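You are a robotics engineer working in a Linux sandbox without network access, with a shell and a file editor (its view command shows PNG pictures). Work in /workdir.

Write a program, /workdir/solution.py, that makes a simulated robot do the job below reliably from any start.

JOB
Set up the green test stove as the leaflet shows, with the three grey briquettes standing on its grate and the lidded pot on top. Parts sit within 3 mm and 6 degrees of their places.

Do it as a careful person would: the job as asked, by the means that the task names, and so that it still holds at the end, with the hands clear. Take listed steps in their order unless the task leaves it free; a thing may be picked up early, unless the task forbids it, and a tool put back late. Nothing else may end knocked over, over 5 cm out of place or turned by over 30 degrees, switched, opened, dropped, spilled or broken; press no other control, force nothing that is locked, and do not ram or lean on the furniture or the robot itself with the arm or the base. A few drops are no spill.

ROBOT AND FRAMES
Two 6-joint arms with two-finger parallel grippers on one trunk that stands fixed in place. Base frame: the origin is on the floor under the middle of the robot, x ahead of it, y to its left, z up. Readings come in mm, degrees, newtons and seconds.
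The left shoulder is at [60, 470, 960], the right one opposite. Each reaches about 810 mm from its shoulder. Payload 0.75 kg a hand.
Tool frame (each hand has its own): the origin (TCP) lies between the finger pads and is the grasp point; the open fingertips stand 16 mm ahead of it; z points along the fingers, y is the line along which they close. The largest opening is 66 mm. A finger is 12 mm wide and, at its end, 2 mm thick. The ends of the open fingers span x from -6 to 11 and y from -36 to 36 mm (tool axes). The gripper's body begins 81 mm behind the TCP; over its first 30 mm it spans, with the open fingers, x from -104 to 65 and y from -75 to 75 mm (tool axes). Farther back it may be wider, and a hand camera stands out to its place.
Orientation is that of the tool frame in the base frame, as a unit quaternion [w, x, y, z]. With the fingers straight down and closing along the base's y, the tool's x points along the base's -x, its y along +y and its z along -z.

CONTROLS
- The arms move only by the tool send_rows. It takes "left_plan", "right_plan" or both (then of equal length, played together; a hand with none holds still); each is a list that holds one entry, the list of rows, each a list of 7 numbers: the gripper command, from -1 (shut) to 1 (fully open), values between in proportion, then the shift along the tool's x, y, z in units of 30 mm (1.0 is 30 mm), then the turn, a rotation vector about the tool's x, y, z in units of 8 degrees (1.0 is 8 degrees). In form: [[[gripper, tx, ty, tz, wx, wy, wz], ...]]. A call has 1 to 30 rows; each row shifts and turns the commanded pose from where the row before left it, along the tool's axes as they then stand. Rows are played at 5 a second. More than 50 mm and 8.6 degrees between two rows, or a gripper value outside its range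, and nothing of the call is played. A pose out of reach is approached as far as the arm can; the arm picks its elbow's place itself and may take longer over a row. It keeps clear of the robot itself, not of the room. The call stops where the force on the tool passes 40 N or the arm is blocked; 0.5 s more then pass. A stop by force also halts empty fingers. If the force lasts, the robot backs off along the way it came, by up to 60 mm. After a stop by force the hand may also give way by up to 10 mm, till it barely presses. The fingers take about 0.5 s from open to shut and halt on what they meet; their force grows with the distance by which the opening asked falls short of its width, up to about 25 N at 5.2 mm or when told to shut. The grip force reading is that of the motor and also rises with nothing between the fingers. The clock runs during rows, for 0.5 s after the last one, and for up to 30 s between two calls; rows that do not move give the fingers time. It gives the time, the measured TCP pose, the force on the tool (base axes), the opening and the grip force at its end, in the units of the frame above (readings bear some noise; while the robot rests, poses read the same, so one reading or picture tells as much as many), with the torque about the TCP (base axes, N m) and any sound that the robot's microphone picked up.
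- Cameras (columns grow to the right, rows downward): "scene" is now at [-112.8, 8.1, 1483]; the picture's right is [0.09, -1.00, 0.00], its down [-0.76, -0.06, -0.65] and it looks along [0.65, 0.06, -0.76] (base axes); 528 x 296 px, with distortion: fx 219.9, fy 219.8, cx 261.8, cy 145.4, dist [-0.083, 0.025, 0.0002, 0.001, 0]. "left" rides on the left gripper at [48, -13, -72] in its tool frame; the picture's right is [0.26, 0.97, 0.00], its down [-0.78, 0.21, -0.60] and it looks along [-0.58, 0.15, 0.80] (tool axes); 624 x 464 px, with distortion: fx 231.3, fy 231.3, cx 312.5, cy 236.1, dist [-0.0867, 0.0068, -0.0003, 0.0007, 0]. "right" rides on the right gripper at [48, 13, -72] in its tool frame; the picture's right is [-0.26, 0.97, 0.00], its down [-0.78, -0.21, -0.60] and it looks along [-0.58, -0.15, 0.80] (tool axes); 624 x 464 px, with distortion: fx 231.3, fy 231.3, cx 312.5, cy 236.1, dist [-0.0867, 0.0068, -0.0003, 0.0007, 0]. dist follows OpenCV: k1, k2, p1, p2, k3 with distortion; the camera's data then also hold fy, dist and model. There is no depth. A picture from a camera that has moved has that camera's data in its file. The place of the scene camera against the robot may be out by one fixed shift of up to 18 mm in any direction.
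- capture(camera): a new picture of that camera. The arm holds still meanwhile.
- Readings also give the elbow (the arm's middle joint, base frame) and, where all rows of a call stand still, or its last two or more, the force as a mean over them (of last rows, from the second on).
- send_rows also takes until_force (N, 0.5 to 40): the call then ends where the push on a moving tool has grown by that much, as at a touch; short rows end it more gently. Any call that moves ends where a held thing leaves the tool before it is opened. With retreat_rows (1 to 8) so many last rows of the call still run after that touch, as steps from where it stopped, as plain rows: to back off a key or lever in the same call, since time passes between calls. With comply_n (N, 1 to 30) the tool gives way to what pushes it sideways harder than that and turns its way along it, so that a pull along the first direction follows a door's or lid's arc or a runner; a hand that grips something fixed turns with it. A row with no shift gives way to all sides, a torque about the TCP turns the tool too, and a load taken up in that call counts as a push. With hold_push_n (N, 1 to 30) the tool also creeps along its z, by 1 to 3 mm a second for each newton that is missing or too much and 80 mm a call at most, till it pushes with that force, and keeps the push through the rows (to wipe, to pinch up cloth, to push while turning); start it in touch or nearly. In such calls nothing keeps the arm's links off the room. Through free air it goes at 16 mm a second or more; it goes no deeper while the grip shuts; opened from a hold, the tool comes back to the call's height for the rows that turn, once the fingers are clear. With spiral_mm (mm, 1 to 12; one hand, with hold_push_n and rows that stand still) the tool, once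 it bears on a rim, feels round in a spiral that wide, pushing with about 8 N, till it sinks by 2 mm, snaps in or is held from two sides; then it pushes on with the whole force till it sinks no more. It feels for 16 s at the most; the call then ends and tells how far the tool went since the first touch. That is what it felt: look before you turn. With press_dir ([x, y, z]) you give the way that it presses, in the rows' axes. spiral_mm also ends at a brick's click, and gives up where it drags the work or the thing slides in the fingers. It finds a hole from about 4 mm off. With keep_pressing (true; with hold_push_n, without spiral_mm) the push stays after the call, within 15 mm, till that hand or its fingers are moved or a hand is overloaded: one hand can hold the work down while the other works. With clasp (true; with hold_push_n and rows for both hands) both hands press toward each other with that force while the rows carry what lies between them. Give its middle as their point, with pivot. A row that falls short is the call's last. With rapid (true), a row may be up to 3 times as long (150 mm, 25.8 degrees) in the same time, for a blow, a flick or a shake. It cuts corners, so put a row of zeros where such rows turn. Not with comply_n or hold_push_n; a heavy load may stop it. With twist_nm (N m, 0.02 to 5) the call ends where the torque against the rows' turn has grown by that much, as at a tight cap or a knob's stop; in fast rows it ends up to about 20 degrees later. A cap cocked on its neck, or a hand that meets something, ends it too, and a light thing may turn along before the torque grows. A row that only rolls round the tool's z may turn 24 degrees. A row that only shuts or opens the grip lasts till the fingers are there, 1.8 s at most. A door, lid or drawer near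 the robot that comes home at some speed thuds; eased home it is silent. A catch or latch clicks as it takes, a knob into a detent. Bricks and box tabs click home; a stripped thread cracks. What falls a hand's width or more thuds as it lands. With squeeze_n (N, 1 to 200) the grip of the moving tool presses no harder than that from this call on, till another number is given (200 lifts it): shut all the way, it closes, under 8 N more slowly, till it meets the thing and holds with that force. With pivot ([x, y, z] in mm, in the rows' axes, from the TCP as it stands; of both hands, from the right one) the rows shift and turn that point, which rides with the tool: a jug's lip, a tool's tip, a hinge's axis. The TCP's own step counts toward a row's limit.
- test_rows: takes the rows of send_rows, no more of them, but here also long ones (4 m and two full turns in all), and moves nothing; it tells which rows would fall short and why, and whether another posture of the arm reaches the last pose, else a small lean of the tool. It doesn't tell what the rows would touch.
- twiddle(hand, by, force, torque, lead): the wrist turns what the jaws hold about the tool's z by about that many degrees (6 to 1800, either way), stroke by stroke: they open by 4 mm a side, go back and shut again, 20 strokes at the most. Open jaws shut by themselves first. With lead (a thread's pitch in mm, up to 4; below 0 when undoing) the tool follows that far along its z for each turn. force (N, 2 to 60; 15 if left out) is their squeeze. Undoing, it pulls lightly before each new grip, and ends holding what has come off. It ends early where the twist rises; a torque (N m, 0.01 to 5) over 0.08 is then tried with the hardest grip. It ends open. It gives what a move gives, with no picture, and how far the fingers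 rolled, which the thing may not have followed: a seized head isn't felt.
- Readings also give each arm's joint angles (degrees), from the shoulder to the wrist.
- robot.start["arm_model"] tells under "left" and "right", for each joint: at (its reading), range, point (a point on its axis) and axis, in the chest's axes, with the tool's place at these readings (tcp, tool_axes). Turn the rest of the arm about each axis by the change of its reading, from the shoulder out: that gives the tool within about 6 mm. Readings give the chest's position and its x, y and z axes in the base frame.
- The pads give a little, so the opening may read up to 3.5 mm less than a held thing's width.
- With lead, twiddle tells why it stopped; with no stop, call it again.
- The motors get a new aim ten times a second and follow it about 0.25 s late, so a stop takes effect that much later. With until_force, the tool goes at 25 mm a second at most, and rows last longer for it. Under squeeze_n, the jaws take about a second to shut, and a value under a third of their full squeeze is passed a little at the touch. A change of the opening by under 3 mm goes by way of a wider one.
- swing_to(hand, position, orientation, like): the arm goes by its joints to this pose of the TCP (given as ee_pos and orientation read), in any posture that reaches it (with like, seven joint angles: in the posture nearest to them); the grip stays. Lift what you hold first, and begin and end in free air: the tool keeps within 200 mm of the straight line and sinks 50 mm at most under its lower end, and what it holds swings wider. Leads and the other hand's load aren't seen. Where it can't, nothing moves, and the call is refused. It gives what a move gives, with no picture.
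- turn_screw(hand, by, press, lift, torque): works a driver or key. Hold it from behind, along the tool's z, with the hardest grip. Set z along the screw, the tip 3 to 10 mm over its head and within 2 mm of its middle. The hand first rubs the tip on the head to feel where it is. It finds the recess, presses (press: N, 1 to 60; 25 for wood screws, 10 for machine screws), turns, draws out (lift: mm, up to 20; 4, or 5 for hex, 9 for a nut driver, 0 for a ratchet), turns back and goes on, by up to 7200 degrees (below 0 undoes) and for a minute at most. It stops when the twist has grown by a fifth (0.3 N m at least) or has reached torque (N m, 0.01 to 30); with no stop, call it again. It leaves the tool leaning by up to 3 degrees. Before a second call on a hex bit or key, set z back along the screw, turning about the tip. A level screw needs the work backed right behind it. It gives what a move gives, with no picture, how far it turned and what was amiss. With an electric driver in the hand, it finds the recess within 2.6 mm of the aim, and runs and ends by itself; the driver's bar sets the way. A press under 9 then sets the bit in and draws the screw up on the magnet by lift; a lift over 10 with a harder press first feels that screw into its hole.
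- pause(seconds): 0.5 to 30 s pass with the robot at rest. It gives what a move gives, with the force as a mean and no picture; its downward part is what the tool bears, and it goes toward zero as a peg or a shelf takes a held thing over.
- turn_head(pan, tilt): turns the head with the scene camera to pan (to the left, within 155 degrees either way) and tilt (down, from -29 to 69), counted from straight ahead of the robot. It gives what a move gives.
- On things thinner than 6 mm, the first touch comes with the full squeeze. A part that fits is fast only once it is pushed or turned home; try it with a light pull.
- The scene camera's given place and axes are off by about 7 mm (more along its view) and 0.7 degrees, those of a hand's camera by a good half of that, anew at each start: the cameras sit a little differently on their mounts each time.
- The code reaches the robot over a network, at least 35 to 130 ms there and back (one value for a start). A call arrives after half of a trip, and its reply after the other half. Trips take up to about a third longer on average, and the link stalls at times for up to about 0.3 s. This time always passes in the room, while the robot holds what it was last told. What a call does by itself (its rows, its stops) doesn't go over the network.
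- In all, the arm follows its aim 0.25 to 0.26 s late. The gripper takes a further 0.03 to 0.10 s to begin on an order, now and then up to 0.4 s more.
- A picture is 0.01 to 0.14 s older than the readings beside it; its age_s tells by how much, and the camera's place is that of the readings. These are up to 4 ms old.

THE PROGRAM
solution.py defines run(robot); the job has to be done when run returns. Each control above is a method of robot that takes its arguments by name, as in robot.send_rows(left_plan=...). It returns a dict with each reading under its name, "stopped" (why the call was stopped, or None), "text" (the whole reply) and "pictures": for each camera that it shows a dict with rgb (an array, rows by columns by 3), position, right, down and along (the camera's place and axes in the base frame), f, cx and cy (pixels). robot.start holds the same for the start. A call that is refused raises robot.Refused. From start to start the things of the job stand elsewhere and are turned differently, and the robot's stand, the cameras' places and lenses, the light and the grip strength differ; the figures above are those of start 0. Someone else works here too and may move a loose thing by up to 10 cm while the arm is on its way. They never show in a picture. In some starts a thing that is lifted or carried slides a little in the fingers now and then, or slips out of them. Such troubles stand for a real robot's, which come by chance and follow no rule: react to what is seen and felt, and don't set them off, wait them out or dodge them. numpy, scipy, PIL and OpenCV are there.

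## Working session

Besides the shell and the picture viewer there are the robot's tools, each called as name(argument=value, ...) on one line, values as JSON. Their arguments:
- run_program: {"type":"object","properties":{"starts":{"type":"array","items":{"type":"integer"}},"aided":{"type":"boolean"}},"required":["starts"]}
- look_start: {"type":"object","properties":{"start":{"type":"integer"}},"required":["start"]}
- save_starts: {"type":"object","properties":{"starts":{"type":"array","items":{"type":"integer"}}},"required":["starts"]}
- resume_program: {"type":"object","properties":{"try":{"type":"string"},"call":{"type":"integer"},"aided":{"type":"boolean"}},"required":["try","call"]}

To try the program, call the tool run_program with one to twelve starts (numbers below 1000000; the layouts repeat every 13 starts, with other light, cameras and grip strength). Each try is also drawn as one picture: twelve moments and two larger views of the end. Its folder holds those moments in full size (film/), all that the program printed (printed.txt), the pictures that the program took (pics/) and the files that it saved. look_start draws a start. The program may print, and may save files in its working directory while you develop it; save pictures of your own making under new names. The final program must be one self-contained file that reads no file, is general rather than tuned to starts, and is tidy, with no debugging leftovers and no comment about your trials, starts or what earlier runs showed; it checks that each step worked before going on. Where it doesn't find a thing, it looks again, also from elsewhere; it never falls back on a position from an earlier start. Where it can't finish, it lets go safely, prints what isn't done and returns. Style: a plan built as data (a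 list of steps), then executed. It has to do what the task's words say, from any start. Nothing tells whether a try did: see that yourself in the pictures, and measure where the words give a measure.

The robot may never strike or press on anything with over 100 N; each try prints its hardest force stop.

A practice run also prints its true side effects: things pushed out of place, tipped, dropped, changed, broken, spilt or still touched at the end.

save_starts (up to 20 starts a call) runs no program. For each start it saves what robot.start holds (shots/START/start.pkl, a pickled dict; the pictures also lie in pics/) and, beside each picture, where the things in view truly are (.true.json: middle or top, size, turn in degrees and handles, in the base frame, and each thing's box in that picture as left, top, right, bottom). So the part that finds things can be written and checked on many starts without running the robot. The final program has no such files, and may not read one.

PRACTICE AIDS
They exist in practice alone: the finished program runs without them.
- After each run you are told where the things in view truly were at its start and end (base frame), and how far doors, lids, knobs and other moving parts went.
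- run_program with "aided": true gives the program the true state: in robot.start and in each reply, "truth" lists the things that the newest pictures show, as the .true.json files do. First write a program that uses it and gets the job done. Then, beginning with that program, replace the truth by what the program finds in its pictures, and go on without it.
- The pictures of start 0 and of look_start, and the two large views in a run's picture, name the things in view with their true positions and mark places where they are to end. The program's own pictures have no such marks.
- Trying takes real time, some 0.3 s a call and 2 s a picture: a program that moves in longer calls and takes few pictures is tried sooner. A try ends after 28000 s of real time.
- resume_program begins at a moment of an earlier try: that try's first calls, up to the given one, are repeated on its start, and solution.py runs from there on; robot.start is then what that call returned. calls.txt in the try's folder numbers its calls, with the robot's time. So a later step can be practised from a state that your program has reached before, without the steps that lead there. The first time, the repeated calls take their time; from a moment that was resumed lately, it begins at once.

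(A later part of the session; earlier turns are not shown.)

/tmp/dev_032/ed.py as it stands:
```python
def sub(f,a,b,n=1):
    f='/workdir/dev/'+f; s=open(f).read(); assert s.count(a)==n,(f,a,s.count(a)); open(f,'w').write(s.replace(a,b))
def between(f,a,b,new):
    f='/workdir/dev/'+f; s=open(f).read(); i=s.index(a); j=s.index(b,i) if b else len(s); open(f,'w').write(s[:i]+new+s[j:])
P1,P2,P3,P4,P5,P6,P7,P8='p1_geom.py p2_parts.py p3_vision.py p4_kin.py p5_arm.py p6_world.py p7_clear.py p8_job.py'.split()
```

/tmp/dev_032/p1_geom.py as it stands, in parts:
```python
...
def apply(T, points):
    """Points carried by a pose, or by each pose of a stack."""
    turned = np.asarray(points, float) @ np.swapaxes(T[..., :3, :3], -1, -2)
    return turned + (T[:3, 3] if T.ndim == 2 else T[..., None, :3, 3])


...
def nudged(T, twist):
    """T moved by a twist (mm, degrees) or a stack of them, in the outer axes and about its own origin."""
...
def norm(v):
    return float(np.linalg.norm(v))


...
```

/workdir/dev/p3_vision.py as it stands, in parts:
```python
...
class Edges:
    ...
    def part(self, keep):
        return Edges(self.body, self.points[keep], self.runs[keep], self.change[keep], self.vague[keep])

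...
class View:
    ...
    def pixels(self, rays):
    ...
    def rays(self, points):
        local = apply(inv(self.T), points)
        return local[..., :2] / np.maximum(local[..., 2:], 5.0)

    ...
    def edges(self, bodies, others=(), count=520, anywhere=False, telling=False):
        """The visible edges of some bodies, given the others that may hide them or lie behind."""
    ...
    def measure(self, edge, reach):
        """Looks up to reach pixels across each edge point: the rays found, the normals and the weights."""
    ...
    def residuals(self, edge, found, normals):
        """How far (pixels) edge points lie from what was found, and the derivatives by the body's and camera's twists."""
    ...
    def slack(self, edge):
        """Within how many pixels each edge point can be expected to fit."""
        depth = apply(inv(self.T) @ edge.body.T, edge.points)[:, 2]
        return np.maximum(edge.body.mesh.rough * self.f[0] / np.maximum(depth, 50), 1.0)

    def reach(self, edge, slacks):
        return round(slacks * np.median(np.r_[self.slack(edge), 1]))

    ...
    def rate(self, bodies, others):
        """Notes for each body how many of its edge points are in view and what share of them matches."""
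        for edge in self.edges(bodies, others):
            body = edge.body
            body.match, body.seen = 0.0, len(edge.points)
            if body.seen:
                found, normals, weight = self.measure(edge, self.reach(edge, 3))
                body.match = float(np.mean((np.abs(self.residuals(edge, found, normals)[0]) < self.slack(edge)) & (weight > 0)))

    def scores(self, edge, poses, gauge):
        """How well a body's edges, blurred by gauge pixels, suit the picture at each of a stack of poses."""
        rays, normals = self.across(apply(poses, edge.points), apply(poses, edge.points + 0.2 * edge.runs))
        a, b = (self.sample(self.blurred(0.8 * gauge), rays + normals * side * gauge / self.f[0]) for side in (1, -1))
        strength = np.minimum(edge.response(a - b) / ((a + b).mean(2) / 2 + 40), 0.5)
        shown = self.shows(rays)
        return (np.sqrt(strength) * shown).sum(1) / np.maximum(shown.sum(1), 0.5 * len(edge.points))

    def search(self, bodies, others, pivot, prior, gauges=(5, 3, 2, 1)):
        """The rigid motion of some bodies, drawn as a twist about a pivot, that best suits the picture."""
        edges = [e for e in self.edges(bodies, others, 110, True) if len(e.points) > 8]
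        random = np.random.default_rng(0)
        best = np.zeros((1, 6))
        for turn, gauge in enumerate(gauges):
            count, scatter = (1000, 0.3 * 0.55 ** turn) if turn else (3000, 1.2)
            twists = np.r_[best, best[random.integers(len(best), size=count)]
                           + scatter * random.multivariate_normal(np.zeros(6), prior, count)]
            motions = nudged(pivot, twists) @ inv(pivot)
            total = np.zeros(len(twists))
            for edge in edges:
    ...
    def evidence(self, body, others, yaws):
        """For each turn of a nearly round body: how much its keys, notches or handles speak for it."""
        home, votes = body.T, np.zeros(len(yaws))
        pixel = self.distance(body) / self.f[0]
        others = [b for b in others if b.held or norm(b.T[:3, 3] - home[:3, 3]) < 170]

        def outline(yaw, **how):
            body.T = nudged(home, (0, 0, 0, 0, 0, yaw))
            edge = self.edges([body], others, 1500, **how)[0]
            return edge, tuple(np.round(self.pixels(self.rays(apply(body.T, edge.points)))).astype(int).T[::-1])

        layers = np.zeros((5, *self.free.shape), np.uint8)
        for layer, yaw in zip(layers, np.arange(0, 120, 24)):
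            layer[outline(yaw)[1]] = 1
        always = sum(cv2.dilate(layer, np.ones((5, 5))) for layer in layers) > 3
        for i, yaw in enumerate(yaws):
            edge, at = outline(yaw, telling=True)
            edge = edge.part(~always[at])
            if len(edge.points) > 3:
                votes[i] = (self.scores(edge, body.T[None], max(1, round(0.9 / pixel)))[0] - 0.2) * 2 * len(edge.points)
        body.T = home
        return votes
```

```bash
cd /workdir && cat dev/f.sh; for s in 86 87; do echo "== $s"; grep -n "DROP" runs/037_start$s/diag.txt | cut -c1-60 | tr '\n' ';'; echo; done; n=$(grep -n "DROP rest" runs/037_start86/diag.txt | head -1 | cut -d: -f1); tail -n +$((n-8)) runs/037_start86/diag.txt | grep -v "aim \[\|weight\|jaws" | cut -c1-150 | head -90
```

```text
#!/bin/bash
# f.sh run from to [width]
awk -v a=$2 -v b=$3 '$1>=a && $1<=b' /workdir/runs/$1*/diag.txt | grep -v "jaws\|weight\|  aim\|STOPPED\|again$\|charcoal\|starch" | sed 's/  */ /g; s/| slid \[[^]]*\]//' | cut -c1-${4:-130}
== 86
166: 246  482 DROP briquette;328: 469  881 DROP rest;353: 509  986 DROP rest;487: 784 1531 DROP rest;
== 87
19:  41  123 DROP rest;117: 196  525 DROP briquette;170: 274  673 DROP briquette;224: 350  909 DROP briquette;343: 526 1356 DROP rest;359: 553 1446 DROP rest;
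 451  852 PICK rest [355.   85.4 749.7] left pitch 20 w 16 cost 4.5 to goal
 456  866   look left st62 pa91 li79 re89 re94
 458  869   look left st64 pa75 re86 re94
 465  878   look left st44! pa84 re79 re99
 467  881   look left st66 pa81 li78 re92 RE92 | slid [-0. -0. -0.  0.  0.  0.] tilt 0.6 true 1
 469  881 DROP rest
 469  881 TROUBLE the rest slipped out
 469  881   again
 472  889 REGAIN rest [492.8 149.  750. ]
 476  898 TRUTH black pot rest [390.0, 86.0, 770.0] 33.0 tilt 0
 476  898   look left st69 ri90 pa90 po84 br48 re90 re83 br70 br43!
 482  917   look right st67 ri82 pa74 li83 re100 re80
 486  932   look left st65 ri89 pa92 li89 po88 gr37! br34! re71 re88 br63 br49
 486  932 FORGET rest [492.8 149.  750. ] 0.00 0
 489  941   look scene st84 le79 ri94 pa77 li96 po90 br38! re93 re90 br21!
 489  941   found re(403,98,31) missing ()
 492  959   look left st75 ri90 pa79 li93 re85 re72 re78
 492  959 STANCE 0 -> 0
 492  959 PICK rest [404.1  97.5 749.9] left pitch 20 w 16 cost 5.1 to goal
 496  969   look left st75 ri74 pa91 li88 re90 re74 re90
 498  972   look left st63 ri72 pa84 li75 re76 re92
 503  978   look left st80 pa75 re72 re98
 505  982   look left st74 ri72 pa84 li86 re91 re74 RE97 | slid [-0.  0. -0.  0. -0.  0.] tilt 0.3 true 0
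 507  986   look left st83 le83 ri91 li98 po70 re87 br26! RE75 | slid [ 0.  0.  0. -0.  0. -0.] tilt 0.8 true 1 off [-1.7 -1.  63.2]
 509  986 DROP rest
 509  986 TROUBLE the rest slipped out
 509  986   again
 513  995 REGAIN rest [558.6 204.  866.2]
 517 1003 TRUTH black pot rest [542.0, 193.0, 890.0] 45.0 tilt 44
 517 1003   look left st56 le100 ri86 po84 gr40! br24! br61 br61 re6!
 519 1009   look left st59 le100 ri89 li98 po83 br39! br51 br69 re34!
 521 1017   look left st49 ri88 po85 gr45 br32! br47 br67 re10!
 521 1017 PICK rest [558.6 204.  866.2] left pitch 20 w 38 cost 7.4 to goal
 525 1024   look left st48 ri85 li94 po80 gr35! br34! br69 br75 re4!
 525 1024 TROUBLE the rest is not where it was
 525 1024   again
 526 1026 REGAIN rest [558.6 204.  866.2]
 530 1031   look left st54 le100 ri85 po86 gr32! br23! br59 br61 re11!
 532 1036   look left st62 le100 ri90 li95 po82 br32! br49 br69 re32!
 534 1043   look left st53 ri88 po85 gr40! br36! br52 br71 re12!
 534 1043 FORGET rest [558.6 204.  866.2] 0.03 135
 537 1052   look scene st86 le79 ri90 pa90 li97 po86 br41! re93 re90 br28!
 539 1057   look scene st86 le80 ri88 pa79 li95 po86 br29! re90 re90 br33!
 541 1062   look scene st71 le73 ri90 pa88 li94 po91 br38! re89 re85 br35!
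 543 1068   look scene st86 le81 ri91 pa83 li98 po89 br31! re93 re86 br25!
 543 1068   found re(615,-290,152,lying) missing ()
 545 1078 TRUTH charcoal briquette [894.0, -445.0, 872.0] 85.0 tilt 0
 545 1078 TRUTH charcoal briquette [916.0, -425.0, 901.0] 85.0 tilt 0
 545 1078   look right li94 re30!
 545 1078 STANCE 81 -> 81
 545 1078 PICK rest [356.5 177.2 749.6] left pitch 20 w 16 cost 5.0 to goal
 551 1094   look left st77 ri85 pa81 li82 re84 re82
 553 1097   look left st82 ri65 pa89 li79 re86 re62
 558 1103   look left st80 ri100 li79 re93
 560 1106   look left st77 ri82 pa77 li86 RE88 re86 | slid [ 0.  0.  0. -0. -0. -0.] tilt 0.1 true 0
 562 1112   look left ri70 po81 gr12! br67 RE87 re86 br38! | slid [-0.5 -0.   4.7  0.4 -4.   0.4] tilt 4.1 true 4 off [ 2.4 -0.3 56.9]
 567 1121   look left ri73 po80 gr22! br56 RE78 re83 br48 | slid [-0.5 -0.   4.7  0.4 -4.   0.4] tilt 8.7 true 46 off [-0.3 -7.1 32.8]
 572 1131   insert rest False [  0.8 -12.4  26.7]
 578 1139   look left ri71 po80 gr22! br62 RE86 re78 br46 | slid [-0.8 -0.7  4.6  1.6 -4.8  0.4] tilt 9.6 true 59 off [ 1.  -8.5 32.4]
 583 1149   insert rest False [  1.8 -10.9  20. ]
 586 1152 TRUTH clay fire ring [496.0, 155.0, 858.0] -44.0 tilt 8
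 586 1152   look left ri22! po81 gr19! br52 RE68 re67 br56 | slid [-0.8 -0.7  4.6  1.6 -4.8  0.4] tilt 7.6 true 11 off [ 0.5 -2.1 25.4]
 586 1152 TROUBLE the ring is not where it was
 586 1152 STEP set the fire ring on the keys
 587 1155 REGAIN ring [513.5 163.7 813.1]
 591 1170 TRUTH black pot rest [542.0, 191.0, 885.0] 45.0 tilt 0
 591 1170   look right st64 ri84 pa78 li81 br48 re84 br69
 591 1170 STEP set the first pot rest in its notch
 596 1187   look left ri79 po79 gr41! br70 RE72 re92 br44! | slid [-2.1 -0.4  7.6  1.2 -7.5  0.5] tilt 3.3 true 4 off [ 0.2  5.  46.3]
 601 1195   look left st33! ri81 po82 gr21! br64 RE85 re88 br49 | slid [-2.4  1.4  7.1 -2.5 -8.3  0.3] tilt 5.0 true 5 off [ 2.7 -1.5 37.8]
 606 1205   insert rest False [ 3.  -9.4 29.4]
 608 1207   look left st17! ri80 po88 gr22! br55 RE81 re87 br50 br49 | slid [-3.8  0.2 -1.7  0.  -6.9  0.3] tilt 10.6 true 10 off [ 1.6 -5.4 38.8]
 613 1217   insert rest False [  2.5 -10.1  30.6]
 616 1220   look left ri83 po83 gr16! br58 RE85 re85 br97 br51 | slid [-5.1  0.3 -9.3 -0.5 -5.5  0. ] tilt 7.8 true 2 off [-1.4 -1.4 38. ]
 621 1230   insert rest False [ 0.8 -7.5 36.5]
 627 1238   look left ri81 po77 gr20! br60 RE84 re81 br56 br48 | slid [ -4.8   0.1 -11.2  -0.2  -4.2   0.9] tilt 8.8 true 1 off [-0.3 -6.4 38.5]
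 632 1248 STOPPED stopped in row 6 (left hand): the force on the tool passed its limit at 40  [66, 102]
 632 1248 TROUBLE the left arm stopped in row 6 (left hand): the force on the tool passed its limit at 40 N (the readings are from after the stop); th
 632 1248   insert rest False [ 2.  -8.2 37.9]
 639 1258   look left ri75 po82 gr18! br61 RE79 re83 br43! | slid [ -4.5   0.2 -12.7  -0.5  -1.5   1. ] tilt 8.6 true 3 off [ 1.4 -7.5 38.8]
 644 1268   insert rest False [ 5.1 -9.5 31.1]
 645 1269 TROUBLE the rest does not go in
 645 1269 STEP set the fire ring on the keys
 646 1272 REGAIN ring [513.6 162.2 812.9]
 650 1286   look right st69 ri79 pa68 li83 po98 br42! re92 br85 br46
 650 1286 STEP set the first pot rest in its notch
 655 1305   look left le92 RE21! re77 | slid [ -4.5   0.2 -12.7  -0.5  -1.5   1. ] tilt 3.0 true 8 off [-0.3 13.3 73.4]
 657 1308   look left le79 RE21! re78 | slid [ -4.5   0.2 -12.7  -0.5  -1.5   1. ] tilt 2.6 true 8 off [-0.5 13.4 34.9]
 662 1315   look left le71 RE22! re85 | slid [ -4.5   0.2 -12.7  -0.5  -1.5   1. ] tilt 1.4 true 8 off [-0.1  8.7  9.5]
 669 1327   look left le68 RE23! re80 | slid [ -4.5   0.2 -12.7  -0.5  -1.5   1. ] tilt 0.8 true 7 off [ 0.1  5.6 -5.2]
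```

```bash
cd /workdir && dev/f.sh 037_start87 515 640 140 | head -70; tail -5 runs/037_start87/diag.txt | cut -c1-150
```

```text
 516 1329 look left st70 ri90 pa98 re84 re77
 518 1341 look left st78 le65 ri92 pa94 re84 re72
 524 1356 look left st68 ri79 li79 re89 re67
 526 1356 DROP rest
 526 1356 TROUBLE the rest slipped out
 529 1363 REGAIN rest [299.5 129. 750. ]
 529 1363 FORGET rest [299.5 129. 750. ] 0.89 254
 534 1380 look right st62 ri93 pa85 re85 br84
 534 1380 found re(300,132,5) missing ('rest',)
 536 1391 look right st70 ri94 pa86 re77 re88
 536 1391 STANCE 0 -> 0
 536 1391 PICK rest [299.4 131.3 749.8] left pitch 10 w 16 cost 4.5 to goal
 543 1420 look left st72 le72 ri71 pa87 re74 re90
 545 1432 look left st71 pa80 re72 re89
 551 1446 look left st83 pa96 re59 re89
 553 1446 DROP rest
 553 1446 TROUBLE the rest slipped out
 556 1454 REGAIN rest [299.6 128.9 750. ]
 556 1454 FORGET rest [299.6 128.9 750. ] 0.89 91
 561 1473 look right st59 ri91 pa88 re77 br89
 561 1473 found re(299,130,5) missing ('rest',)
 563 1485 look right st62 ri89 pa84 re78 re87
 563 1485 STANCE 0 -> 0
 563 1485 PICK rest [298.8 130.1 749.9] left pitch 30 w 16 cost 5.3 to goal
 570 1515 look left st80 ri86 pa98 re75 re87
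 572 1522 look left st84 le69 ri88 pa93 re72 re87
 576 1532 look left st81 ri81 li79 re58 re89
 578 1536 look left st73 pa94 re75 RE77  tilt 0.2 true 0
 580 1549 look left ri89 po71 gr13! re72 br71 RE88  tilt 0.2 true 0 off [-0.5 -0.9 60.5]
 582 1558 look left ri87 po74 gr13! br73 re82 br42! RE90  tilt 7.9 true 8 off [ 1. -4. 26.]
 591 1579 look left ri87 po71 gr15! br44! br51 RE84  tilt 0.3 true 0 off [ 0.7 0.5 -1.9]
 591 1579 insert rest True [ 0.7 0.5 -1.9]
 595 1584 look left ri86 po71 gr17! re72 br62 re51
 595 1584 PUT rest [ 0.8 -0.4 0.2] true [ 2.4 -0.3 0. ] tilt 0 fwd/left bel [-0.7 -0.3] true [-1.7 -1.7]
 595 1584 REGAIN rest [482.1 144.3 866.1]
 599 1598 look left st47 le100 ri91 po84 gr17! br21! br42! br65 re69
 599 1598 STEP set the second pot rest in its notch
 600 1610 PICK rest [304.3 272.8 749.7] left pitch 0 w 16 cost 1.4 to goal
 604 1616 look left st67 le91 ri79 br21! re93 br67 re83
 606 1630 look left st73 le100 ri74 re90
 610 1643 look left st56 le97 re73
 612 1646 look left st62 le50 ri81 br24! RE71 re91  tilt 0.9 true 0
 614 1666 look left st61 ri87 pa100 po74 RE53 br47 re76  tilt 0.1 true 1 off [-0.7 0.7 60.7]
 616 1678 look left st69 ri74 pa100 po77 RE66 re63  tilt 7.8 true 7 off [-1.3 -3.9 29.5]
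 625 1700 look left st69 le84 ri67 pa96 po90 br30! RE62 br44! re71  tilt 1.2 true 1 off [-0.5 1. -2.4]
 625 1700 insert rest True [-0.5 1. -2.4]
 629 1706 look left st72 ri78 pa96 po83 gr32! br28! re43! br49 re63
 629 1706 PUT rest [ 1.1 -0. 0.6] true [ 0.7 -0.3 1. ] tilt 0 fwd/left bel [ 0.4 -1.1] true [-0.2 -0.7]
 629 1706 STEP set the third pot rest in its notch
 629 1706 TROUBLE not found: rest
 629 1706 TROUBLE not found: rest
 629 1706 TROUBLE not found: rest
 629 1706 TROUBLE not found: rest
 629 1706 TROUBLE not found: rest
 629 1706 TROUBLE not found: rest
 629 1706 TROUBLE not found: rest
 629 1706 TROUBLE not found: rest
 629 1706 TROUBLE not found: rest
 629 1706 TROUBLE not found: rest
 629 1706 TROUBLE not found: rest
 629 1706 TROUBLE not found: rest
 629 1706 TROUBLE not found: rest
 629 1706 TROUBLE not found: rest
 629 1706 TROUBLE not found: rest
 629 1706 TROUBLE not found: rest
 629 1706 TROUBLE could not set the third pot rest in its notch
 630 1721 END 3086 s real, 645 s cpu
 629 1706 TROUBLE not found: rest
 629 1706   again
 629 1706 TROUBLE not found: rest
 629 1706 TROUBLE could not set the third pot rest in its notch
 630 1721 END 3086 s real, 645 s cpu
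```

```bash
cd /workdir && grep -n "DROP\|TROUBLE\|TRUTH.*rest\|found\|PICK\|FORGET" runs/037_start82/diag.txt | cut -d: -f2 | sed 's/  */ /g' | cut -c1-125 | tail -52
```

```text
 548 1139 found re(670,-460,133,lying) missing ()
 548 1139 PICK ring [ 554.9 -153.8 750.7] right pitch 0 w 10 cost 41.8 to [395. -80. 750.]
 580 1203 PICK ring [395.2 -80. 750.8] right pitch 0 w 10 cost 34.1 to [390. -55. 750.]
 610 1246 PICK ring [390.1 -56.2 750.7] left pitch 30 w 10 cost 28.3 to goal
 627 1286 DROP ring
 627 1286 TROUBLE the ring slipped out
 630 1296 FORGET ring [390.9 -59.2 750. ] 0.90 177
 635 1308 found ri(409,-64,117) missing ()
 637 1312 PICK ring [409.5 -64. 750.3] right pitch 0 w 10 cost 22.2 to [390. -60. 750.]
 668 1372 PICK ring [390.9 -61.1 750.4] left pitch 30 w 10 cost 17.0 to goal
 730 1486 PICK rest [380.6 176.4 749.5] left pitch 30 w 38 cost 8.7 to goal
 736 1504 FORGET rest [380.6 176.3 749.5] 0.24 177
 736 1504 found re(383,179,127) missing ()
 736 1504 TROUBLE the rest is not where it was
 742 1536 PICK rest [380.4 175.6 749.9] left pitch 30 w 38 cost 9.0 to goal
 757 1566 DROP rest
 757 1566 TROUBLE the rest slipped out
 760 1574 FORGET rest [380.7 174.9 750. ] 0.82 208
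 764 1583 found re(384,175,128) missing ()
 768 1610 PICK rest [380.8 174.3 749.9] left pitch 30 w 38 cost 10.1 to goal
 818 1704 TRUTH black pot rest [543.0, 94.0, 885.0] -136.0 tilt 0
 823 1714 PICK rest [441.3 199.9 749.6] left pitch 10 w 16 cost 4.0 to goal
 839 1736 DROP rest
 839 1736 TROUBLE the rest slipped out
 842 1746 FORGET rest [461.3 135.5 750. ] 0.80 253
 846 1751 TRUTH black pot rest [473.0, 112.0, 8.0] 49.0 tilt 90
 864 1823 found re(734,732,-119,lying) missing ()
 864 1823 PICK rest [ 664.2 -452.5 762.9] right pitch 30 w 16 cost 9.7 to [375. -30. 750.]
 868 1837 FORGET rest [ 662.3 -452.4 762.9] 0.24 138
 868 1837 TROUBLE the rest is not where it was
 892 1933 found re(688,-475,134,lying) missing ()
 895 1956 PICK rest [ 688.1 -475.4 762.9] right pitch 40 w 16 cost 10.1 to [375. -30. 750.]
 899 1968 TROUBLE the rest is not where it was
 900 1970 FORGET rest [ 688.1 -475.4 762.9] 0.40 198
 925 2076 found re(688,-479,134,lying) missing ()
 928 2097 PICK rest [ 688.3 -479.5 762.9] right pitch 30 w 16 cost 10.6 to [375. -30. 750.]
 932 2109 TROUBLE the rest is not where it was
 933 2111 FORGET rest [ 686.8 -480.4 762.9] 0.46 134
 955 2191 found re(773,810,-120,lying) missing ()
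 955 2191 TROUBLE no way was found to move the rest
 956 2223 TROUBLE no way was found to move the rest
 956 2223 TROUBLE no way was found to move the rest
 956 2223 TROUBLE no way was found to move the rest
 956 2223 TROUBLE no way was found to move the rest
 956 2223 TROUBLE no way was found to move the rest
 956 2223 TROUBLE no way was found to move the rest
 956 2223 TROUBLE no way was found to move the rest
 956 2223 TROUBLE no way was found to move the rest
 956 2223 TROUBLE no way was found to move the rest
 956 2223 TROUBLE no way was found to move the rest
 956 2223 TROUBLE no way was found to move the rest
 956 2223 TROUBLE could not set the second pot rest in its notch
```

```bash
cd /workdir && dev/f.sh 037_start87 20 135 150 | head -50; echo; grep -n "DROP\|TROUBLE\|TRUTH.*rest\|found\|PICK\|FORGET" runs/037_start82/diag.txt | cut -d: -f2 | sed 's/  */ /g' | cut -c1-125 | head -42
```

```text
 21 84 sure stove -44
 21 84 look left st80 ri79 po89 gr88 br77 re68
 21 84 PICK rest [299.3 -33.2 749.9] right pitch 10 w 16 cost 0.7 to [300. 40. 750.]
 28 108 sure ring 23
 28 108 look right st87 ri90 pa73 br86 re87 re79
 30 111 look right st85 ri88 pa86 br74 re93 re88
 37 120 look right st82 ri81 pa86 br65 re92
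 39 123 look right st77 ri99 pa76 gr100 br85 re91 RE90  tilt 0.3 true 0
 41 123 DROP rest
 41 123 TROUBLE the rest slipped out
 44 131 REGAIN rest [299.4 23.7 750. ]
 44 131 FORGET rest [299.4 23.7 750. ] 0.90 258
 48 137 TRUTH black pot rest [706.0, -460.0, 8.0] -38.0 tilt 90
 48 137 look right st83 ri89 pa89 li100 gr90 br84 re91 re79
 52 154 sure pot 174
 52 154 look scene st81 le83 ri85 pa93 li94 po90 gr100 br100 br97 br94 re93 re83
 54 160 look scene st86 le83 ri76 pa92 li96 po88 gr98 br97 br97 br90 re95 re79
 56 165 look scene st80 le81 ri82 pa95 li94 po85 gr94 br100 br97 br91 re88 re83
 58 171 look scene st84 le83 ri81 pa95 li96 po89 gr97 br100 br97 br91 re100 re83
 60 180 look right ri85 pa72 br92 br84 br92
 63 200 look left st94 le68 gr75 re97 re97
 67 221 look right st87 ri86 pa79 li95 br87 br74
 69 231 look right st81 ri84 li98 br85 br65
 72 250 look left st81 le65 po73 gr83
 75 269 look right st87 ri89 li99 br83 re83
 75 269 PICK pan [ 303.3 -141.3 750. ] right pitch 18 w 13 cost 3.4 to goal
 77 278 look right st87 ri89 po87 re92
 82 299 look right ri87 pa76 br62 br83
 84 308 look right ri73 pa78 br83
 90 322 look right ri62 pa79 br96 br75
 92 326 look right ri89 PA72 br66  tilt 0.0 true 0
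 92 326 found re(631,-352,134,lying) missing ()
 95 345 look right ri94 PA82 br78  tilt 0.4 true 0 off [ 7.7 -128.8 81.2]
 97 347 look right st75 ri87 PA83 br71  tilt 0.3 true 1 off [ 6. -131. 33.8]
 99 350 look right st60 ri77 PA82  tilt 0.4 true 0 off [ 4.7 -125.2 6.3]
 110 370 look right st72 ri88 PA48 po72 re72 re72  tilt 0.3 true 0 off [-0.5 -0.2 1.7]
 110 370 insert pan True [-0.5 -0.2 1.7]
 114 376 look right st79 ri90 pa81 po89 re84 re83
 114 376 PUT pan [1.6 0.4 0.6] true [1.5 1. 0. ] tilt 0 fwd/left bel [1.3 0.9] true [-0.5 1.4]
 114 376 STEP lay the grate in its recess
 114 376 PICK grate [438.5 286.8 750.3] left pitch 20 w 12 cost 1.9 to goal
 121 397 look left st81 le97 pa45! gr96 re85
 123 399 look left st76 le57 pa34! gr96 re72
 127 404 look left le100 gr85 re88 re72
 129 408 look left st80 le96 GR83 re82  tilt 0.2 true 0
 131 413 look left st100 le85 ri91 li80 GR95 re76  tilt 0.1 true 0 off [ 3. 0.7 69.3]
 133 415 look left st82 ri94 li76 GR72 re78  tilt 8.7 true 9 off [ 2.2 -0.2 35.6]

 7 18 found st(522,59,-46) le(495,529,-0) ri(558,-153,89) pa(408,-300,178) li(720,-265,0) po(773,158,118) gr(555,237,0) br(60
 16 69 PICK pan [ 408.6 -297.2 750. ] right pitch 18 w 13 cost 2.5 to goal
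 72 178 PICK grate [555.1 229. 750.2] left pitch 30 w 12 cost 3.4 to goal
 106 243 PICK briquette [ 563.7 -322. 749.9] right pitch 50 w 35 cost 7.7 to goal
 157 346 PICK briquette [ 495.5 -259. 749.8] right pitch 40 w 35 cost 5.1 to goal
 174 370 DROP briquette
 174 370 TROUBLE the briquette slipped out
 177 379 FORGET briquette [ 493.9 -259.2 750. ] 0.86 258
 181 387 found br(494,-259,-3) missing ()
 183 397 PICK briquette [ 493.5 -259.2 750. ] right pitch 40 w 35 cost 5.5 to goal
 199 420 DROP briquette
 199 420 TROUBLE the briquette slipped out
 202 426 FORGET briquette [ 490.8 -260.7 750. ] 0.84 257
 206 434 found br(491,-261,3) missing ()
 208 444 PICK briquette [ 490.9 -261.6 750. ] right pitch 40 w 35 cost 5.4 to goal
 222 465 DROP briquette
 222 465 TROUBLE the briquette slipped out
 225 473 FORGET briquette [ 490.8 -262.6 750. ] 0.92 259
 229 481 found br(491,-261,-3) missing ()
 231 490 PICK briquette [ 491.2 -261.6 750. ] right pitch 40 w 35 cost 5.5 to goal
 246 507 DROP briquette
 246 507 TROUBLE the briquette slipped out
 249 515 FORGET briquette [ 490.3 -261.2 750. ] 0.93 259
 253 522 found br(492,-259,-3) missing ()
 255 530 PICK briquette [ 492. -259.8 750. ] right pitch 40 w 35 cost 5.7 to goal
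 297 615 PICK briquette [ 597.5 -257. 749.6] right pitch 20 w 35 cost 8.1 to [375. -45. 750.]
 328 664 PICK briquette [374.2 -44.7 750.1] left pitch 20 w 35 cost 2.1 to goal
 369 746 PICK briquette [514.9 82.6 806.6] left pitch 20 w 35 cost 2.7 to goal
 406 824 PICK briquette [517.8 81.1 806.7] left pitch 20 w 35 cost 3.0 to goal
 455 916 PICK rest [373.4 10.1 749.8] left pitch 10 w 16 cost 0.5 to [375. 40. 750.]
 470 945 DROP rest
 470 945 TROUBLE the rest slipped out
 473 953 FORGET rest [374.6 9.4 750. ] 0.42 245
 477 959 found re(407,-330,103,lying) missing ()
 477 959 PICK ring [ 554.8 -153.8 750.6] right pitch 0 w 10 cost 34.4 to [390. -55. 750.]
 483 989 FORGET rest [ 407.5 -330. 762.9] 0.12 107
 483 989 TROUBLE the rest is not where it was
 487 1010 found re(372,10,117) missing ()
 487 1010 PICK rest [372.4 10. 750. ] left pitch 10 w 16 cost 0.6 to [380. 40. 750.]
 492 1032 TROUBLE the rest lies otherwise than planned for
 493 1034 PICK rest [374.3 8.6 749.9] right pitch 10 w 16 cost 0.6 to [375. -35. 750.]
 524 1092 TRUTH black pot rest [353.0, -38.0, 770.0] 30.0 tilt 0
```

```bash
cd /workdir && for d in runs/0{23,28,32,36}_start*; do grep -q "slipped out" $d/diag.txt && { echo "== $d"; grep -B30 -A14 "slipped out" $d/diag.txt | grep "PICK\|slipped\|TRUTH\|REGAIN" | sed 's/  */ /g' | cut -c1-120 | head -7; }; done 2>/dev/null | head -120
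```

```text
== runs/023_start33
 85 163 PICK grate [472.6 281.4 749.9] left pitch 20 w 12 cost 1.2 to goal
 101 195 TROUBLE the grate slipped out
 104 198 REGAIN grate [477. 280.2 750. ]
 108 206 TRUTH black grate [485.0, 279.0, 774.0] -76.0 tilt 0
 108 206 PICK grate [476.3 277.6 750. ] left pitch 20 w 12 cost 1.1 to goal
== runs/028_start43
 274 499 TRUTH clay fire ring [500.0, 51.0, 849.0] 75.0 tilt 0
 274 499 PICK rest [364.7 17.2 749.9] left pitch 30 w 38 cost 3.9 to goal
 287 528 TROUBLE the rest slipped out
 290 531 REGAIN rest [366.4 18.2 750. ]
 294 538 TRUTH black pot rest [414.0, -79.0, 758.0] -53.0 tilt 90
 294 538 PICK rest [370.5 182.2 749.7] left pitch 30 w 38 cost 4.0 to goal
== runs/028_start44
 363 631 PICK rest [294.6 268.2 749.7] left pitch 0 w 16 cost 1.7 to goal
 396 684 PICK rest [374.1 282.5 749.5] left pitch 30 w 16 cost 3.3 to goal
 408 704 TROUBLE the rest slipped out
 411 707 REGAIN rest [377.2 280.7 750. ]
 415 714 TRUTH black pot rest [374.0, 286.0, 770.0] 35.0 tilt 0
 415 714 PICK rest [382.2 283.6 750. ] left pitch 30 w 16 cost 3.5 to goal
 448 778 PICK pot [621.3 288.5 750.3] left pitch 10 w 2 cost 4.9 to goal
== runs/028_start48
 542 942 PICK rest [281.5 -1.5 749.7] left pitch 20 w 38 cost 3.0 to goal
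 570 988 PICK rest [306. 130.3 749.7] left pitch 20 w 16 cost 2.2 to goal
 584 1011 TROUBLE the rest slipped out
 587 1014 REGAIN rest [305.6 129.3 750. ]
 594 1033 TRUTH black pot rest [254.0, 191.0, 8.0] 127.0 tilt 90
== runs/032_start52
 52 133 PICK pan [ 367.2 -279.1 750.1] right pitch 0 w 13 cost 9.7 to [ 355. -100. 750.]
 81 178 PICK pan [354.4 -98.9 750.2] right pitch 20 w 13 cost 2.8 to goal
 100 212 TROUBLE the pan slipped out
 103 215 REGAIN pan [356.3 -16.6 750. ]
 108 230 TRUTH silver ash pan [323.0, -33.0, 764.0] -44.0 tilt 0
 108 230 PICK pan [334.1 -34.9 750. ] right pitch 20 w 13 cost 3.2 to goal
== runs/032_start56
 417 723 TRUTH clay fire ring [377.0, -309.0, 788.0] 150.0 tilt 0
 417 723 PICK ring [ 395.1 -307.6 750.1] right pitch 0 w 10 cost 33.4 to [385. -90. 750.]
 447 769 PICK ring [386.6 -88.8 750.4] left pitch 40 w 10 cost 25.2 to goal
 467 810 TROUBLE the ring slipped out
 470 813 REGAIN ring [387. -94.8 750. ]
 474 819 PICK ring [382.9 -87.5 750. ] left pitch 40 w 10 cost 24.8 to goal
== runs/032_start59
 338 630 PICK rest [283.5 194. 749.8] left pitch 20 w 16 cost 4.4 to goal
 367 683 PICK rest [375.5 268.9 749.4] left pitch 0 w 16 cost 3.6 to goal
 378 704 TROUBLE the rest slipped out
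 381 707 REGAIN rest [376.4 269.2 750. ]
 385 713 TRUTH black pot rest [378.0, 231.0, 766.0] -7.0 tilt 81
 388 725 PICK rest [361.9 232.5 750. ] left pitch 10 w 16 cost 2.2 to goal
== runs/036_start65
 247 485 TRUTH grey test briquette [443.0, 127.0, 839.0] -37.0 tilt 0
 256 509 PICK ring [ 500.3 -120. 750.6] right pitch 0 w 10 cost 7.6 to [345. -30. 750.]
 269 529 TROUBLE the ring slipped out
 272 532 REGAIN ring [ 506.1 -114.8 750. ]
 280 552 PICK ring [ 500.7 -118.2 750.1] right pitch 0 w 10 cost 7.6 to [345. -30. 750.]
 347 667 PICK rest [336. 140.8 749.2] left pitch 20 w 16 cost 4.9 to goal
 374 714 TRUTH black pot rest [491.0, 143.0, 885.0] -135.0 tilt 0
== runs/036_start66
 479 897 PICK lid [629.3 -91.6 749.7] right pitch 50 w 22 cost 7.8 to goal
 493 918 TROUBLE the lid slipped out
 496 921 REGAIN lid [629.9 -91.3 750. ]
 500 927 PICK lid [632. -92.4 750. ] right pitch 50 w 22 cost 7.8 to goal
== runs/036_start68
 19 73 PICK rest [277.5 -59.9 749.9] right pitch 0 w 16 cost 0.5 to [ 285. -115. 750.]
 50 130 PICK pan [ 275.2 -231.5 750.1] right pitch 15 w 13 cost 5.3 to goal
 67 157 TROUBLE the pan slipped out
 70 160 REGAIN pan [ 276.3 -229.7 750. ]
 74 175 TRUTH silver ash pan [282.0, -243.0, 764.0] 9.0 tilt 0
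 74 175 PICK pan [ 275.8 -239.8 750. ] right pitch 15 w 13 cost 5.8 to goal
```

```bash
cd /workdir && n=$(grep "PICK lid" runs/037_start80/diag.txt | head -1 | awk '{print $1}'); dev/f.sh 037_start80 $n $((n+125)) 140 | head -60; echo; n=$(grep "DROP pot" runs/037_start78/diag.txt | head -1 | awk '{print $1}');  dev/f.sh 037_start78 $((n-15)) $((n+200)) 140 | grep -v "  look" | head -50
```

```text
 564 1017 PICK lid [ 628.6 -115.1 749.4] right pitch 30 w 22 cost 7.7 to [335. -30. 750.]
 568 1023 look right li87
 570 1025 look right li91
 577 1034 look right li93
 579 1037 look right LI93  tilt 0.2 true 0
 581 1043 look right st59 ri61 pa56 LI90  tilt 0.5 true 0 off [-0.7 -3.2 83.1]
 583 1045 look right st66 pa61 LI94  tilt 0.4 true 1 off [ 0.1 -2.7 43.7]
 585 1048 look right st56 pa58 LI95  tilt 0.2 true 0 off [-0.2 -0.8 15.3]
 592 1056 look right st49 pa50 LI94  tilt 0.3 true 0 off [0.9 0.3 0.7]
 592 1056 insert table True [0.9 0.3 0.7]
 596 1060 look right st55 pa74 li89
 596 1060 PUT lid [1.3 0.2 0.1] 
 596 1060 PICK lid [336.1 -30.8 750.2] left pitch 10 w 22 cost 1.1 to goal
 603 1081 look left st55 ri90 pa69 li90 br68
 605 1083 look left st59 pa74 li90
 611 1090 look left st50 pa61 li94
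 613 1094 look left st63 ri87 pa75 LI80 po66 br49 re45!  tilt 0.4 true 0
 615 1094 DROP lid
 615 1094 TROUBLE the lid slipped out
 618 1103 REGAIN lid [461.9 108.9 957.9]
 622 1108 TRUTH silver pot lid [1144.0, 825.0, 18.0] -147.0 tilt 0
 622 1108 look left st63 ri84 pa100 li69 po84 re65 re94
 622 1108 PICK lid [465.3 107.4 952.4] left pitch 20 w 22 cost 1.4 to goal
 626 1114 look left li53 po92
 628 1116 look left li36! po92
 635 1127 REGAIN lid [465.1 107.7 952.2]
 639 1132 look left st55 ri83 pa95 li65 po85 re80 re94
 639 1132 PICK lid [465.2 107.7 952.1] left pitch 20 w 22 cost 1.6 to goal
 643 1138 look left li59 po96 re87
 645 1140 look left li30! po95 re86
 653 1152 REGAIN lid [464.5 107.7 952. ]
 657 1157 look left st69 ri82 pa95 li65 po83 re71 re100
 657 1157 PICK lid [465.2 107.8 951.8] left pitch 20 w 22 cost 1.6 to goal
 661 1164 look left li53 po91
 663 1166 look left li36! po89
 669 1176 REGAIN lid [465.2 108.7 951.7]
 673 1181 look left st68 ri83 pa95 li65 po84 re69 re94
 673 1181 PICK lid [465.2 107.7 951.6] left pitch 20 w 22 cost 2.7 to goal
 678 1192 look left li74 po90 re100
 680 1195 look left li54 po87 re100
 689 1208 REGAIN lid [463.1 109.1 951.4]

 699 1256 PICK pot [454.5 104.4 905.8] left pitch 10 w 2 cost 1.1 to goal
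 705 1272 look left li96 po84 re67 ri57
 707 1275 look left li96 po87 re34! ri87
 712 1281 look left le74 po81 re41! ri76
 714 1281 DROP pot
 714 1281 TROUBLE the pot slipped out
 717 1289 REGAIN pot [452.8 104.9 905.5]
 721 1295 TRUTH black pot rest [466.0, 47.0, 885.0] 105.0 tilt 20
 721 1295 TRUTH silver test pot [449.0, 114.0, 935.0] -46.0 tilt 5
 721 1295 look left st59 pa84 po19! re39! ri48 re46
 721 1295 PICK pot [451.3 120.7 906.6] left pitch 10 w 2 cost 1.2 to goal
 725 1302 look left st73 po74 re65 ri69
 727 1305 look left st64 po79 re72 ri75
 731 1310 look left st61 po81 re85
 733 1314 look left st66 PO78 ri81  tilt 5.2 true 5
 735 1318 look left st48 PO77 re84 br85 ri91 re96  tilt 0.3 true 0 off [-0.6 1.1 41. ]
 737 1321 look left st60 PO77 re92 br89 ri89 re96  tilt 0.4 true 0 off [-0.7 -0.1 11.6]
 740 1326 look left st54 PO75 re85 br68 ri89 re95  tilt 0.6 true 1 off [ 1.6 -0.6 1.3]
 740 1326 insert pot True [ 1.6 -0.6 1.3]
 742 1329 look left st38! PO79 re87 br76 ri85 re95  tilt 0.4 true 0 off [ 1.3 -0.4 5. ]
 744 1332 look left st58 PO75 re88 br62 ri87 re98  tilt 0.3 true 0 off [1.1 0.2 1.6]
 746 1334 look left st45! PO80 re96 ri83 re96  tilt 0.5 true 0 off [0. 0.6 1.6]
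 750 1340 look left st57 li98 po79 re92 ri83 re91
 750 1340 PUT pot [0.7 0.4 0.5] true [ 1. -1.8 0. ] tilt 1 fwd/left bel [-0.7 -0. ] true [-0.2 1. ]
 750 1340 MEASURE po [0.3 0.8] true [1. 0.]
 754 1348 look left st65 pa100 po67 re67 br74 ri77 re95
 754 1348 sees po [0.5 0.7] true [1. 0.]
 758 1362 look right st62 pa78 li97 po65 re22! re83 br45! ri58
 758 1362 sees po [0.7 0.6] true [1. 0.]
 758 1362 MEASURED ok
 758 1362 STEP put the lid on the pot
 759 1365 PICK lid [ 656.3 -109. 749.8] right pitch 40 w 22 cost 8.9 to [335. -60. 750.]
 763 1372 look right li89
 765 1374 look right li94
 772 1382 look right li84
 774 1386 look right LI80  tilt 0.4 true 0
 776 1393 look right st58 pa55 LI87 po77 re59 ri70  tilt 0.5 true 0 off [-0.7 0.2 85. ]
 778 1395 look right st44! pa60 LI88 po65 re79 ri70  tilt 0.4 true 0 off [-1.3 -1.1 45.3]
 780 1398 look right st38! pa45! LI82  tilt 0.2 true 0 off [ 0.5 -0.4 16.6]
 785 1404 look right st31! pa43! LI81  tilt 0.4 true 0 off [-0.1 -0.3 0. ]
 785 1404 insert table True [-0.1 -0.3 0. ]
 789 1408 look right st55 pa56 li90 po95 re72 ri94
 789 1408 PUT lid [0.2 0.2 0.1] 
 789 1408 PICK lid [334.9 -59.9 750.2] left pitch 20 w 22 cost 1.2 to goal
 796 1429 look left st66 pa62 li90 re26! ri86
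 798 1432 look left st67 pa77 li93
 802 1437 look left st57 pa75 li95
 804 1440 look left st63 pa71 LI97 re48 ri83  tilt 0.9 true 1
 806 1446 look left LI86 po38!  tilt 0.6 true 1 off [ 0.3 1.1 43.5]
 808 1448 look left LI92  tilt 0.3 true 0 off [-1.3 0.5 13. ]
```

```bash
cd /workdir && cat dev/vis.py dev/ed.py && cp -r dev dev_bak_0530 && python3 - <<'E'
exec(open('dev/ed.py').read())
sub(P3,'''        for edge in self.edges(bodies, others):
            body = edge.body
            body.match, body.seen = 0.0, len(edge.points)
            if body.seen:
                found, normals, weight = self.measure(edge, self.reach(edge, 3))
                body.match = float(np.mean((np.abs(self.residuals(edge, found, normals)[0]) < self.slack(edge)) & (weight > 0)))
''','''        for edge in self.edges(bodies, others):
            edge.body.match, edge.body.seen = self.share(edge), len(edge.points)

    def share(self, edge):
        if not len(edge.points):
            return 0.0
        found, normals, weight = self.measure(edge, self.reach(edge, 3))
        return float(np.mean((np.abs(self.residuals(edge, found, normals)[0]) < self.slack(edge)) & (weight > 0)))

    def marks(self, edge):
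        """The rows and columns of some edge points."""
        return tuple(np.round(self.pixels(self.rays(apply(edge.body.T, edge.points)))).astype(int).T[::-1])

    def lines(self, edges):
        """The pixels on and beside some edges."""
        mask = np.zeros(self.free.shape, np.uint8)
        for edge in edges:
            mask[self.marks(edge)] = 1
        return cv2.dilate(mask, np.ones((5, 5))) > 0

    def own_edges(self, body, others):
        """The edge points of a body that lie where the picture would have no edge without it."""
        near = [b for b in others if b is not body and norm(b.T[:3, 3] - body.T[:3, 3]) < 200]
        edge = self.edges([body], others)[0]
        return edge.part(~self.lines(self.edges(near, near, 1500))[self.marks(edge)])
''')
between(P3,'''        def outline(yaw, **how):''','''            if len(edge.points) > 3:
                votes''','''        def outline(yaw, **how):
            body.T = nudged(home, (0, 0, 0, 0, 0, yaw))
            return self.edges([body], others, 1500, **how)[0]

        always = sum(self.lines([outline(yaw)]) for yaw in range(0, 120, 24)) > 3
        for i, yaw in enumerate(yaws):
            edge = outline(yaw, telling=True)
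            edge = edge.part(~always[self.marks(edge)])
''')
E
sed -n '/def evidence/,$p' dev/p3_vision.py
```

```text
import sys,os,json,pickle,glob,time
D='/workdir/dev'
for f in sorted(glob.glob(D+'/p[1-9]_*.py')): exec(compile(open(f).read(),f,'exec'))
JOINT_SIGN = {'left': np.array([-1, 1, 1, -1, 1, -1]), 'right': np.ones(6)}
np.set_printoptions(precision=2,suppress=True,linewidth=170)
def picture(f):
    d=json.load(open(f[:-4]+'.json')); d['rgb']=cv2.imread(f)[:,:,::-1].copy(); return d
def overlay(v,bodies,others=(),pad=12,size=400,flip=True,whole=False,dots=True):
    pts=[]
    for e in v.edges(bodies,others):
        if not len(e.points): continue
        m=v.measure(e,3); err=v.residuals(e,*m[:2])[0]
        pts+=[(uv,(0,255,0) if abs(r)<1 and w>0 else (0,255,255) if w>0 else (255,0,255)) for uv,r,w in zip(v.pixels(v.rays(apply(e.body.T,e.points))),err,m[2])]
    uv=np.array([p for p,_ in pts]) if pts and not whole else np.array([[0,0],v.rgb.shape[1::-1]])
    c=(uv.min(0)+uv.max(0))/2; s=size/((uv.max(0)-uv.min(0)).max()+2*pad)
    k=-s if flip else s
    M=np.array([[k,0,size/2-k*c[0]],[0,k,size/2-k*c[1]]])
    im=(255*(v.rgb[:,:,::-1]/255)**0.7); im[v.free<1]=im[v.free<1]*0.7+(50,20,0)
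    im=cv2.warpAffine(im.astype(np.uint8),M,(size,size),flags=cv2.INTER_CUBIC)
    for p,col in pts*dots: cv2.circle(im,tuple(int(x) for x in np.round((M@np.r_[p,1])*16)),16,col,-1,cv2.LINE_AA,4)
    return im
def sheet(ims,cols,out='pics/m.png'):
    ims=list(ims)
    while len(ims)%cols: ims.append(np.zeros_like(ims[0]))
    cv2.imwrite(out,np.vstack([np.hstack(ims[i:i+cols]) for i in range(0,len(ims),cols)]))
def label(im,t): cv2.putText(im,t,(3,14),0,0.45,(0,255,255),1,cv2.LINE_AA); return im

def qR(q): return Rotation.from_quat([q[1],q[2],q[3],q[0]]).as_matrix()
def jq(r,h): return np.array(r[h+'_joint angles'])[[0,1,3,4,5,6]]*JOINT_SIGN[h]
def rT(r,h): return pose(r[h+'_ee_pos'],qR(r[h+'_orientation']))
KIND={'silver ash pan':'pan','black grate':'grate','grey test briquette':'briquette','clay fire ring':'ring','black pot rest':'rest','silver test pot':'pot','silver pot lid':'lid','green stove body':'stove'}
KIND['stove leaflet']='leaflet'
def true_bodies(tr):
    tr={(t['name'],round(t['centre'][0]/20),round(t['centre'][1]/20)):t for t in tr}.values()
    return [Body(KIND[t['name']],flat(*t['centre'][:2],t['foot_top_z'][0],t['yaw']+(90 if 'leaf' in t['name'] else 0))) for t in tr if t['name'] in KIND]
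class Fake:
    def __init__(s,start): s.start=start; s.next=None
    def capture(s,camera): return {'pictures':{camera:s.next}}
def survey_logs():
    for f in sorted(glob.glob('runs/01[13]_*/log.pkl')):
        LOG,st,sc,E=pickle.load(open(f,'rb')); yield f[5:-8],LOG,st,sc

_t=open(D+'/tail.py').read(); TAP={'r':None}
exec(_t[_t.index('class Unpick'):_t.index('def freeze')]); exec(_t[_t.index('def thaw'):_t.index('def wrapm')])
class Run:
    def __init__(s,name):
        s.dir=glob.glob('/workdir/runs/%s*'%name)[0]; sn,s.saves=pickle.load(open(s.dir+'/log.pkl','rb')); s.snaps={x[0]:x for x in sn}; s.fake=Fake(None)
    def pic(s,n):
        fs=sorted(glob.glob(s.dir+'/pics/*.png'),key=lambda f:int(os.path.basename(f).split('_')[0])); f=fs[sorted(s.snaps).index(n)-len(s.snaps)]
        assert s.snaps[n][1] in f; return picture(f)
    def world(s,n,after=False):
        "world before (or after) look n, its eye; the fake robot is primed with the picture"
        TAP['r']=s.fake; W=thaw(s.snaps[n][3 if after else 2]); s.fake.next=s.pic(n)
        return W,{'scene':W.head,'left':W.arms[0],'right':W.arms[1]}[s.snaps[n][1]]
    def view(s,n):
        W,e=s.world(n,True); 
        if e is not W.head: e.checks=0
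        return W,W.picture(e)
    def job(s,n): TAP['r']=s.fake; return thaw(s.saves[n])
def sub(f,a,b,n=1):
    f='/workdir/dev/'+f; s=open(f).read(); assert s.count(a)==n,(f,a,s.count(a)); open(f,'w').write(s.replace(a,b))
def between(f,a,b,new):
    f='/workdir/dev/'+f; s=open(f).read(); i=s.index(a); j=s.index(b,i) if b else len(s); open(f,'w').write(s[:i]+new+s[j:])
P1,P2,P3,P4,P5,P6,P7,P8='p1_geom.py p2_parts.py p3_vision.py p4_kin.py p5_arm.py p6_world.py p7_clear.py p8_job.py'.split()
    def evidence(self, body, others, yaws):
        """For each turn of a nearly round body: how much its keys, notches or handles speak for it."""
        home, votes = body.T, np.zeros(len(yaws))
        pixel = self.distance(body) / self.f[0]
        others = [b for b in others if b.held or norm(b.T[:3, 3] - home[:3, 3]) < 170]

        def outline(yaw, **how):
            body.T = nudged(home, (0, 0, 0, 0, 0, yaw))
            return self.edges([body], others, 1500, **how)[0]

        always = sum(self.lines([outline(yaw)]) for yaw in range(0, 120, 24)) > 3
        for i, yaw in enumerate(yaws):
            edge = outline(yaw, telling=True)
            edge = edge.part(~always[self.marks(edge)])
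            if len(edge.points) > 3:
                votes[i] = (self.scores(edge, body.T[None], max(1, round(0.9 / pixel)))[0] - 0.2) * 2 * len(edge.points)
        body.T = home
        return votes
```

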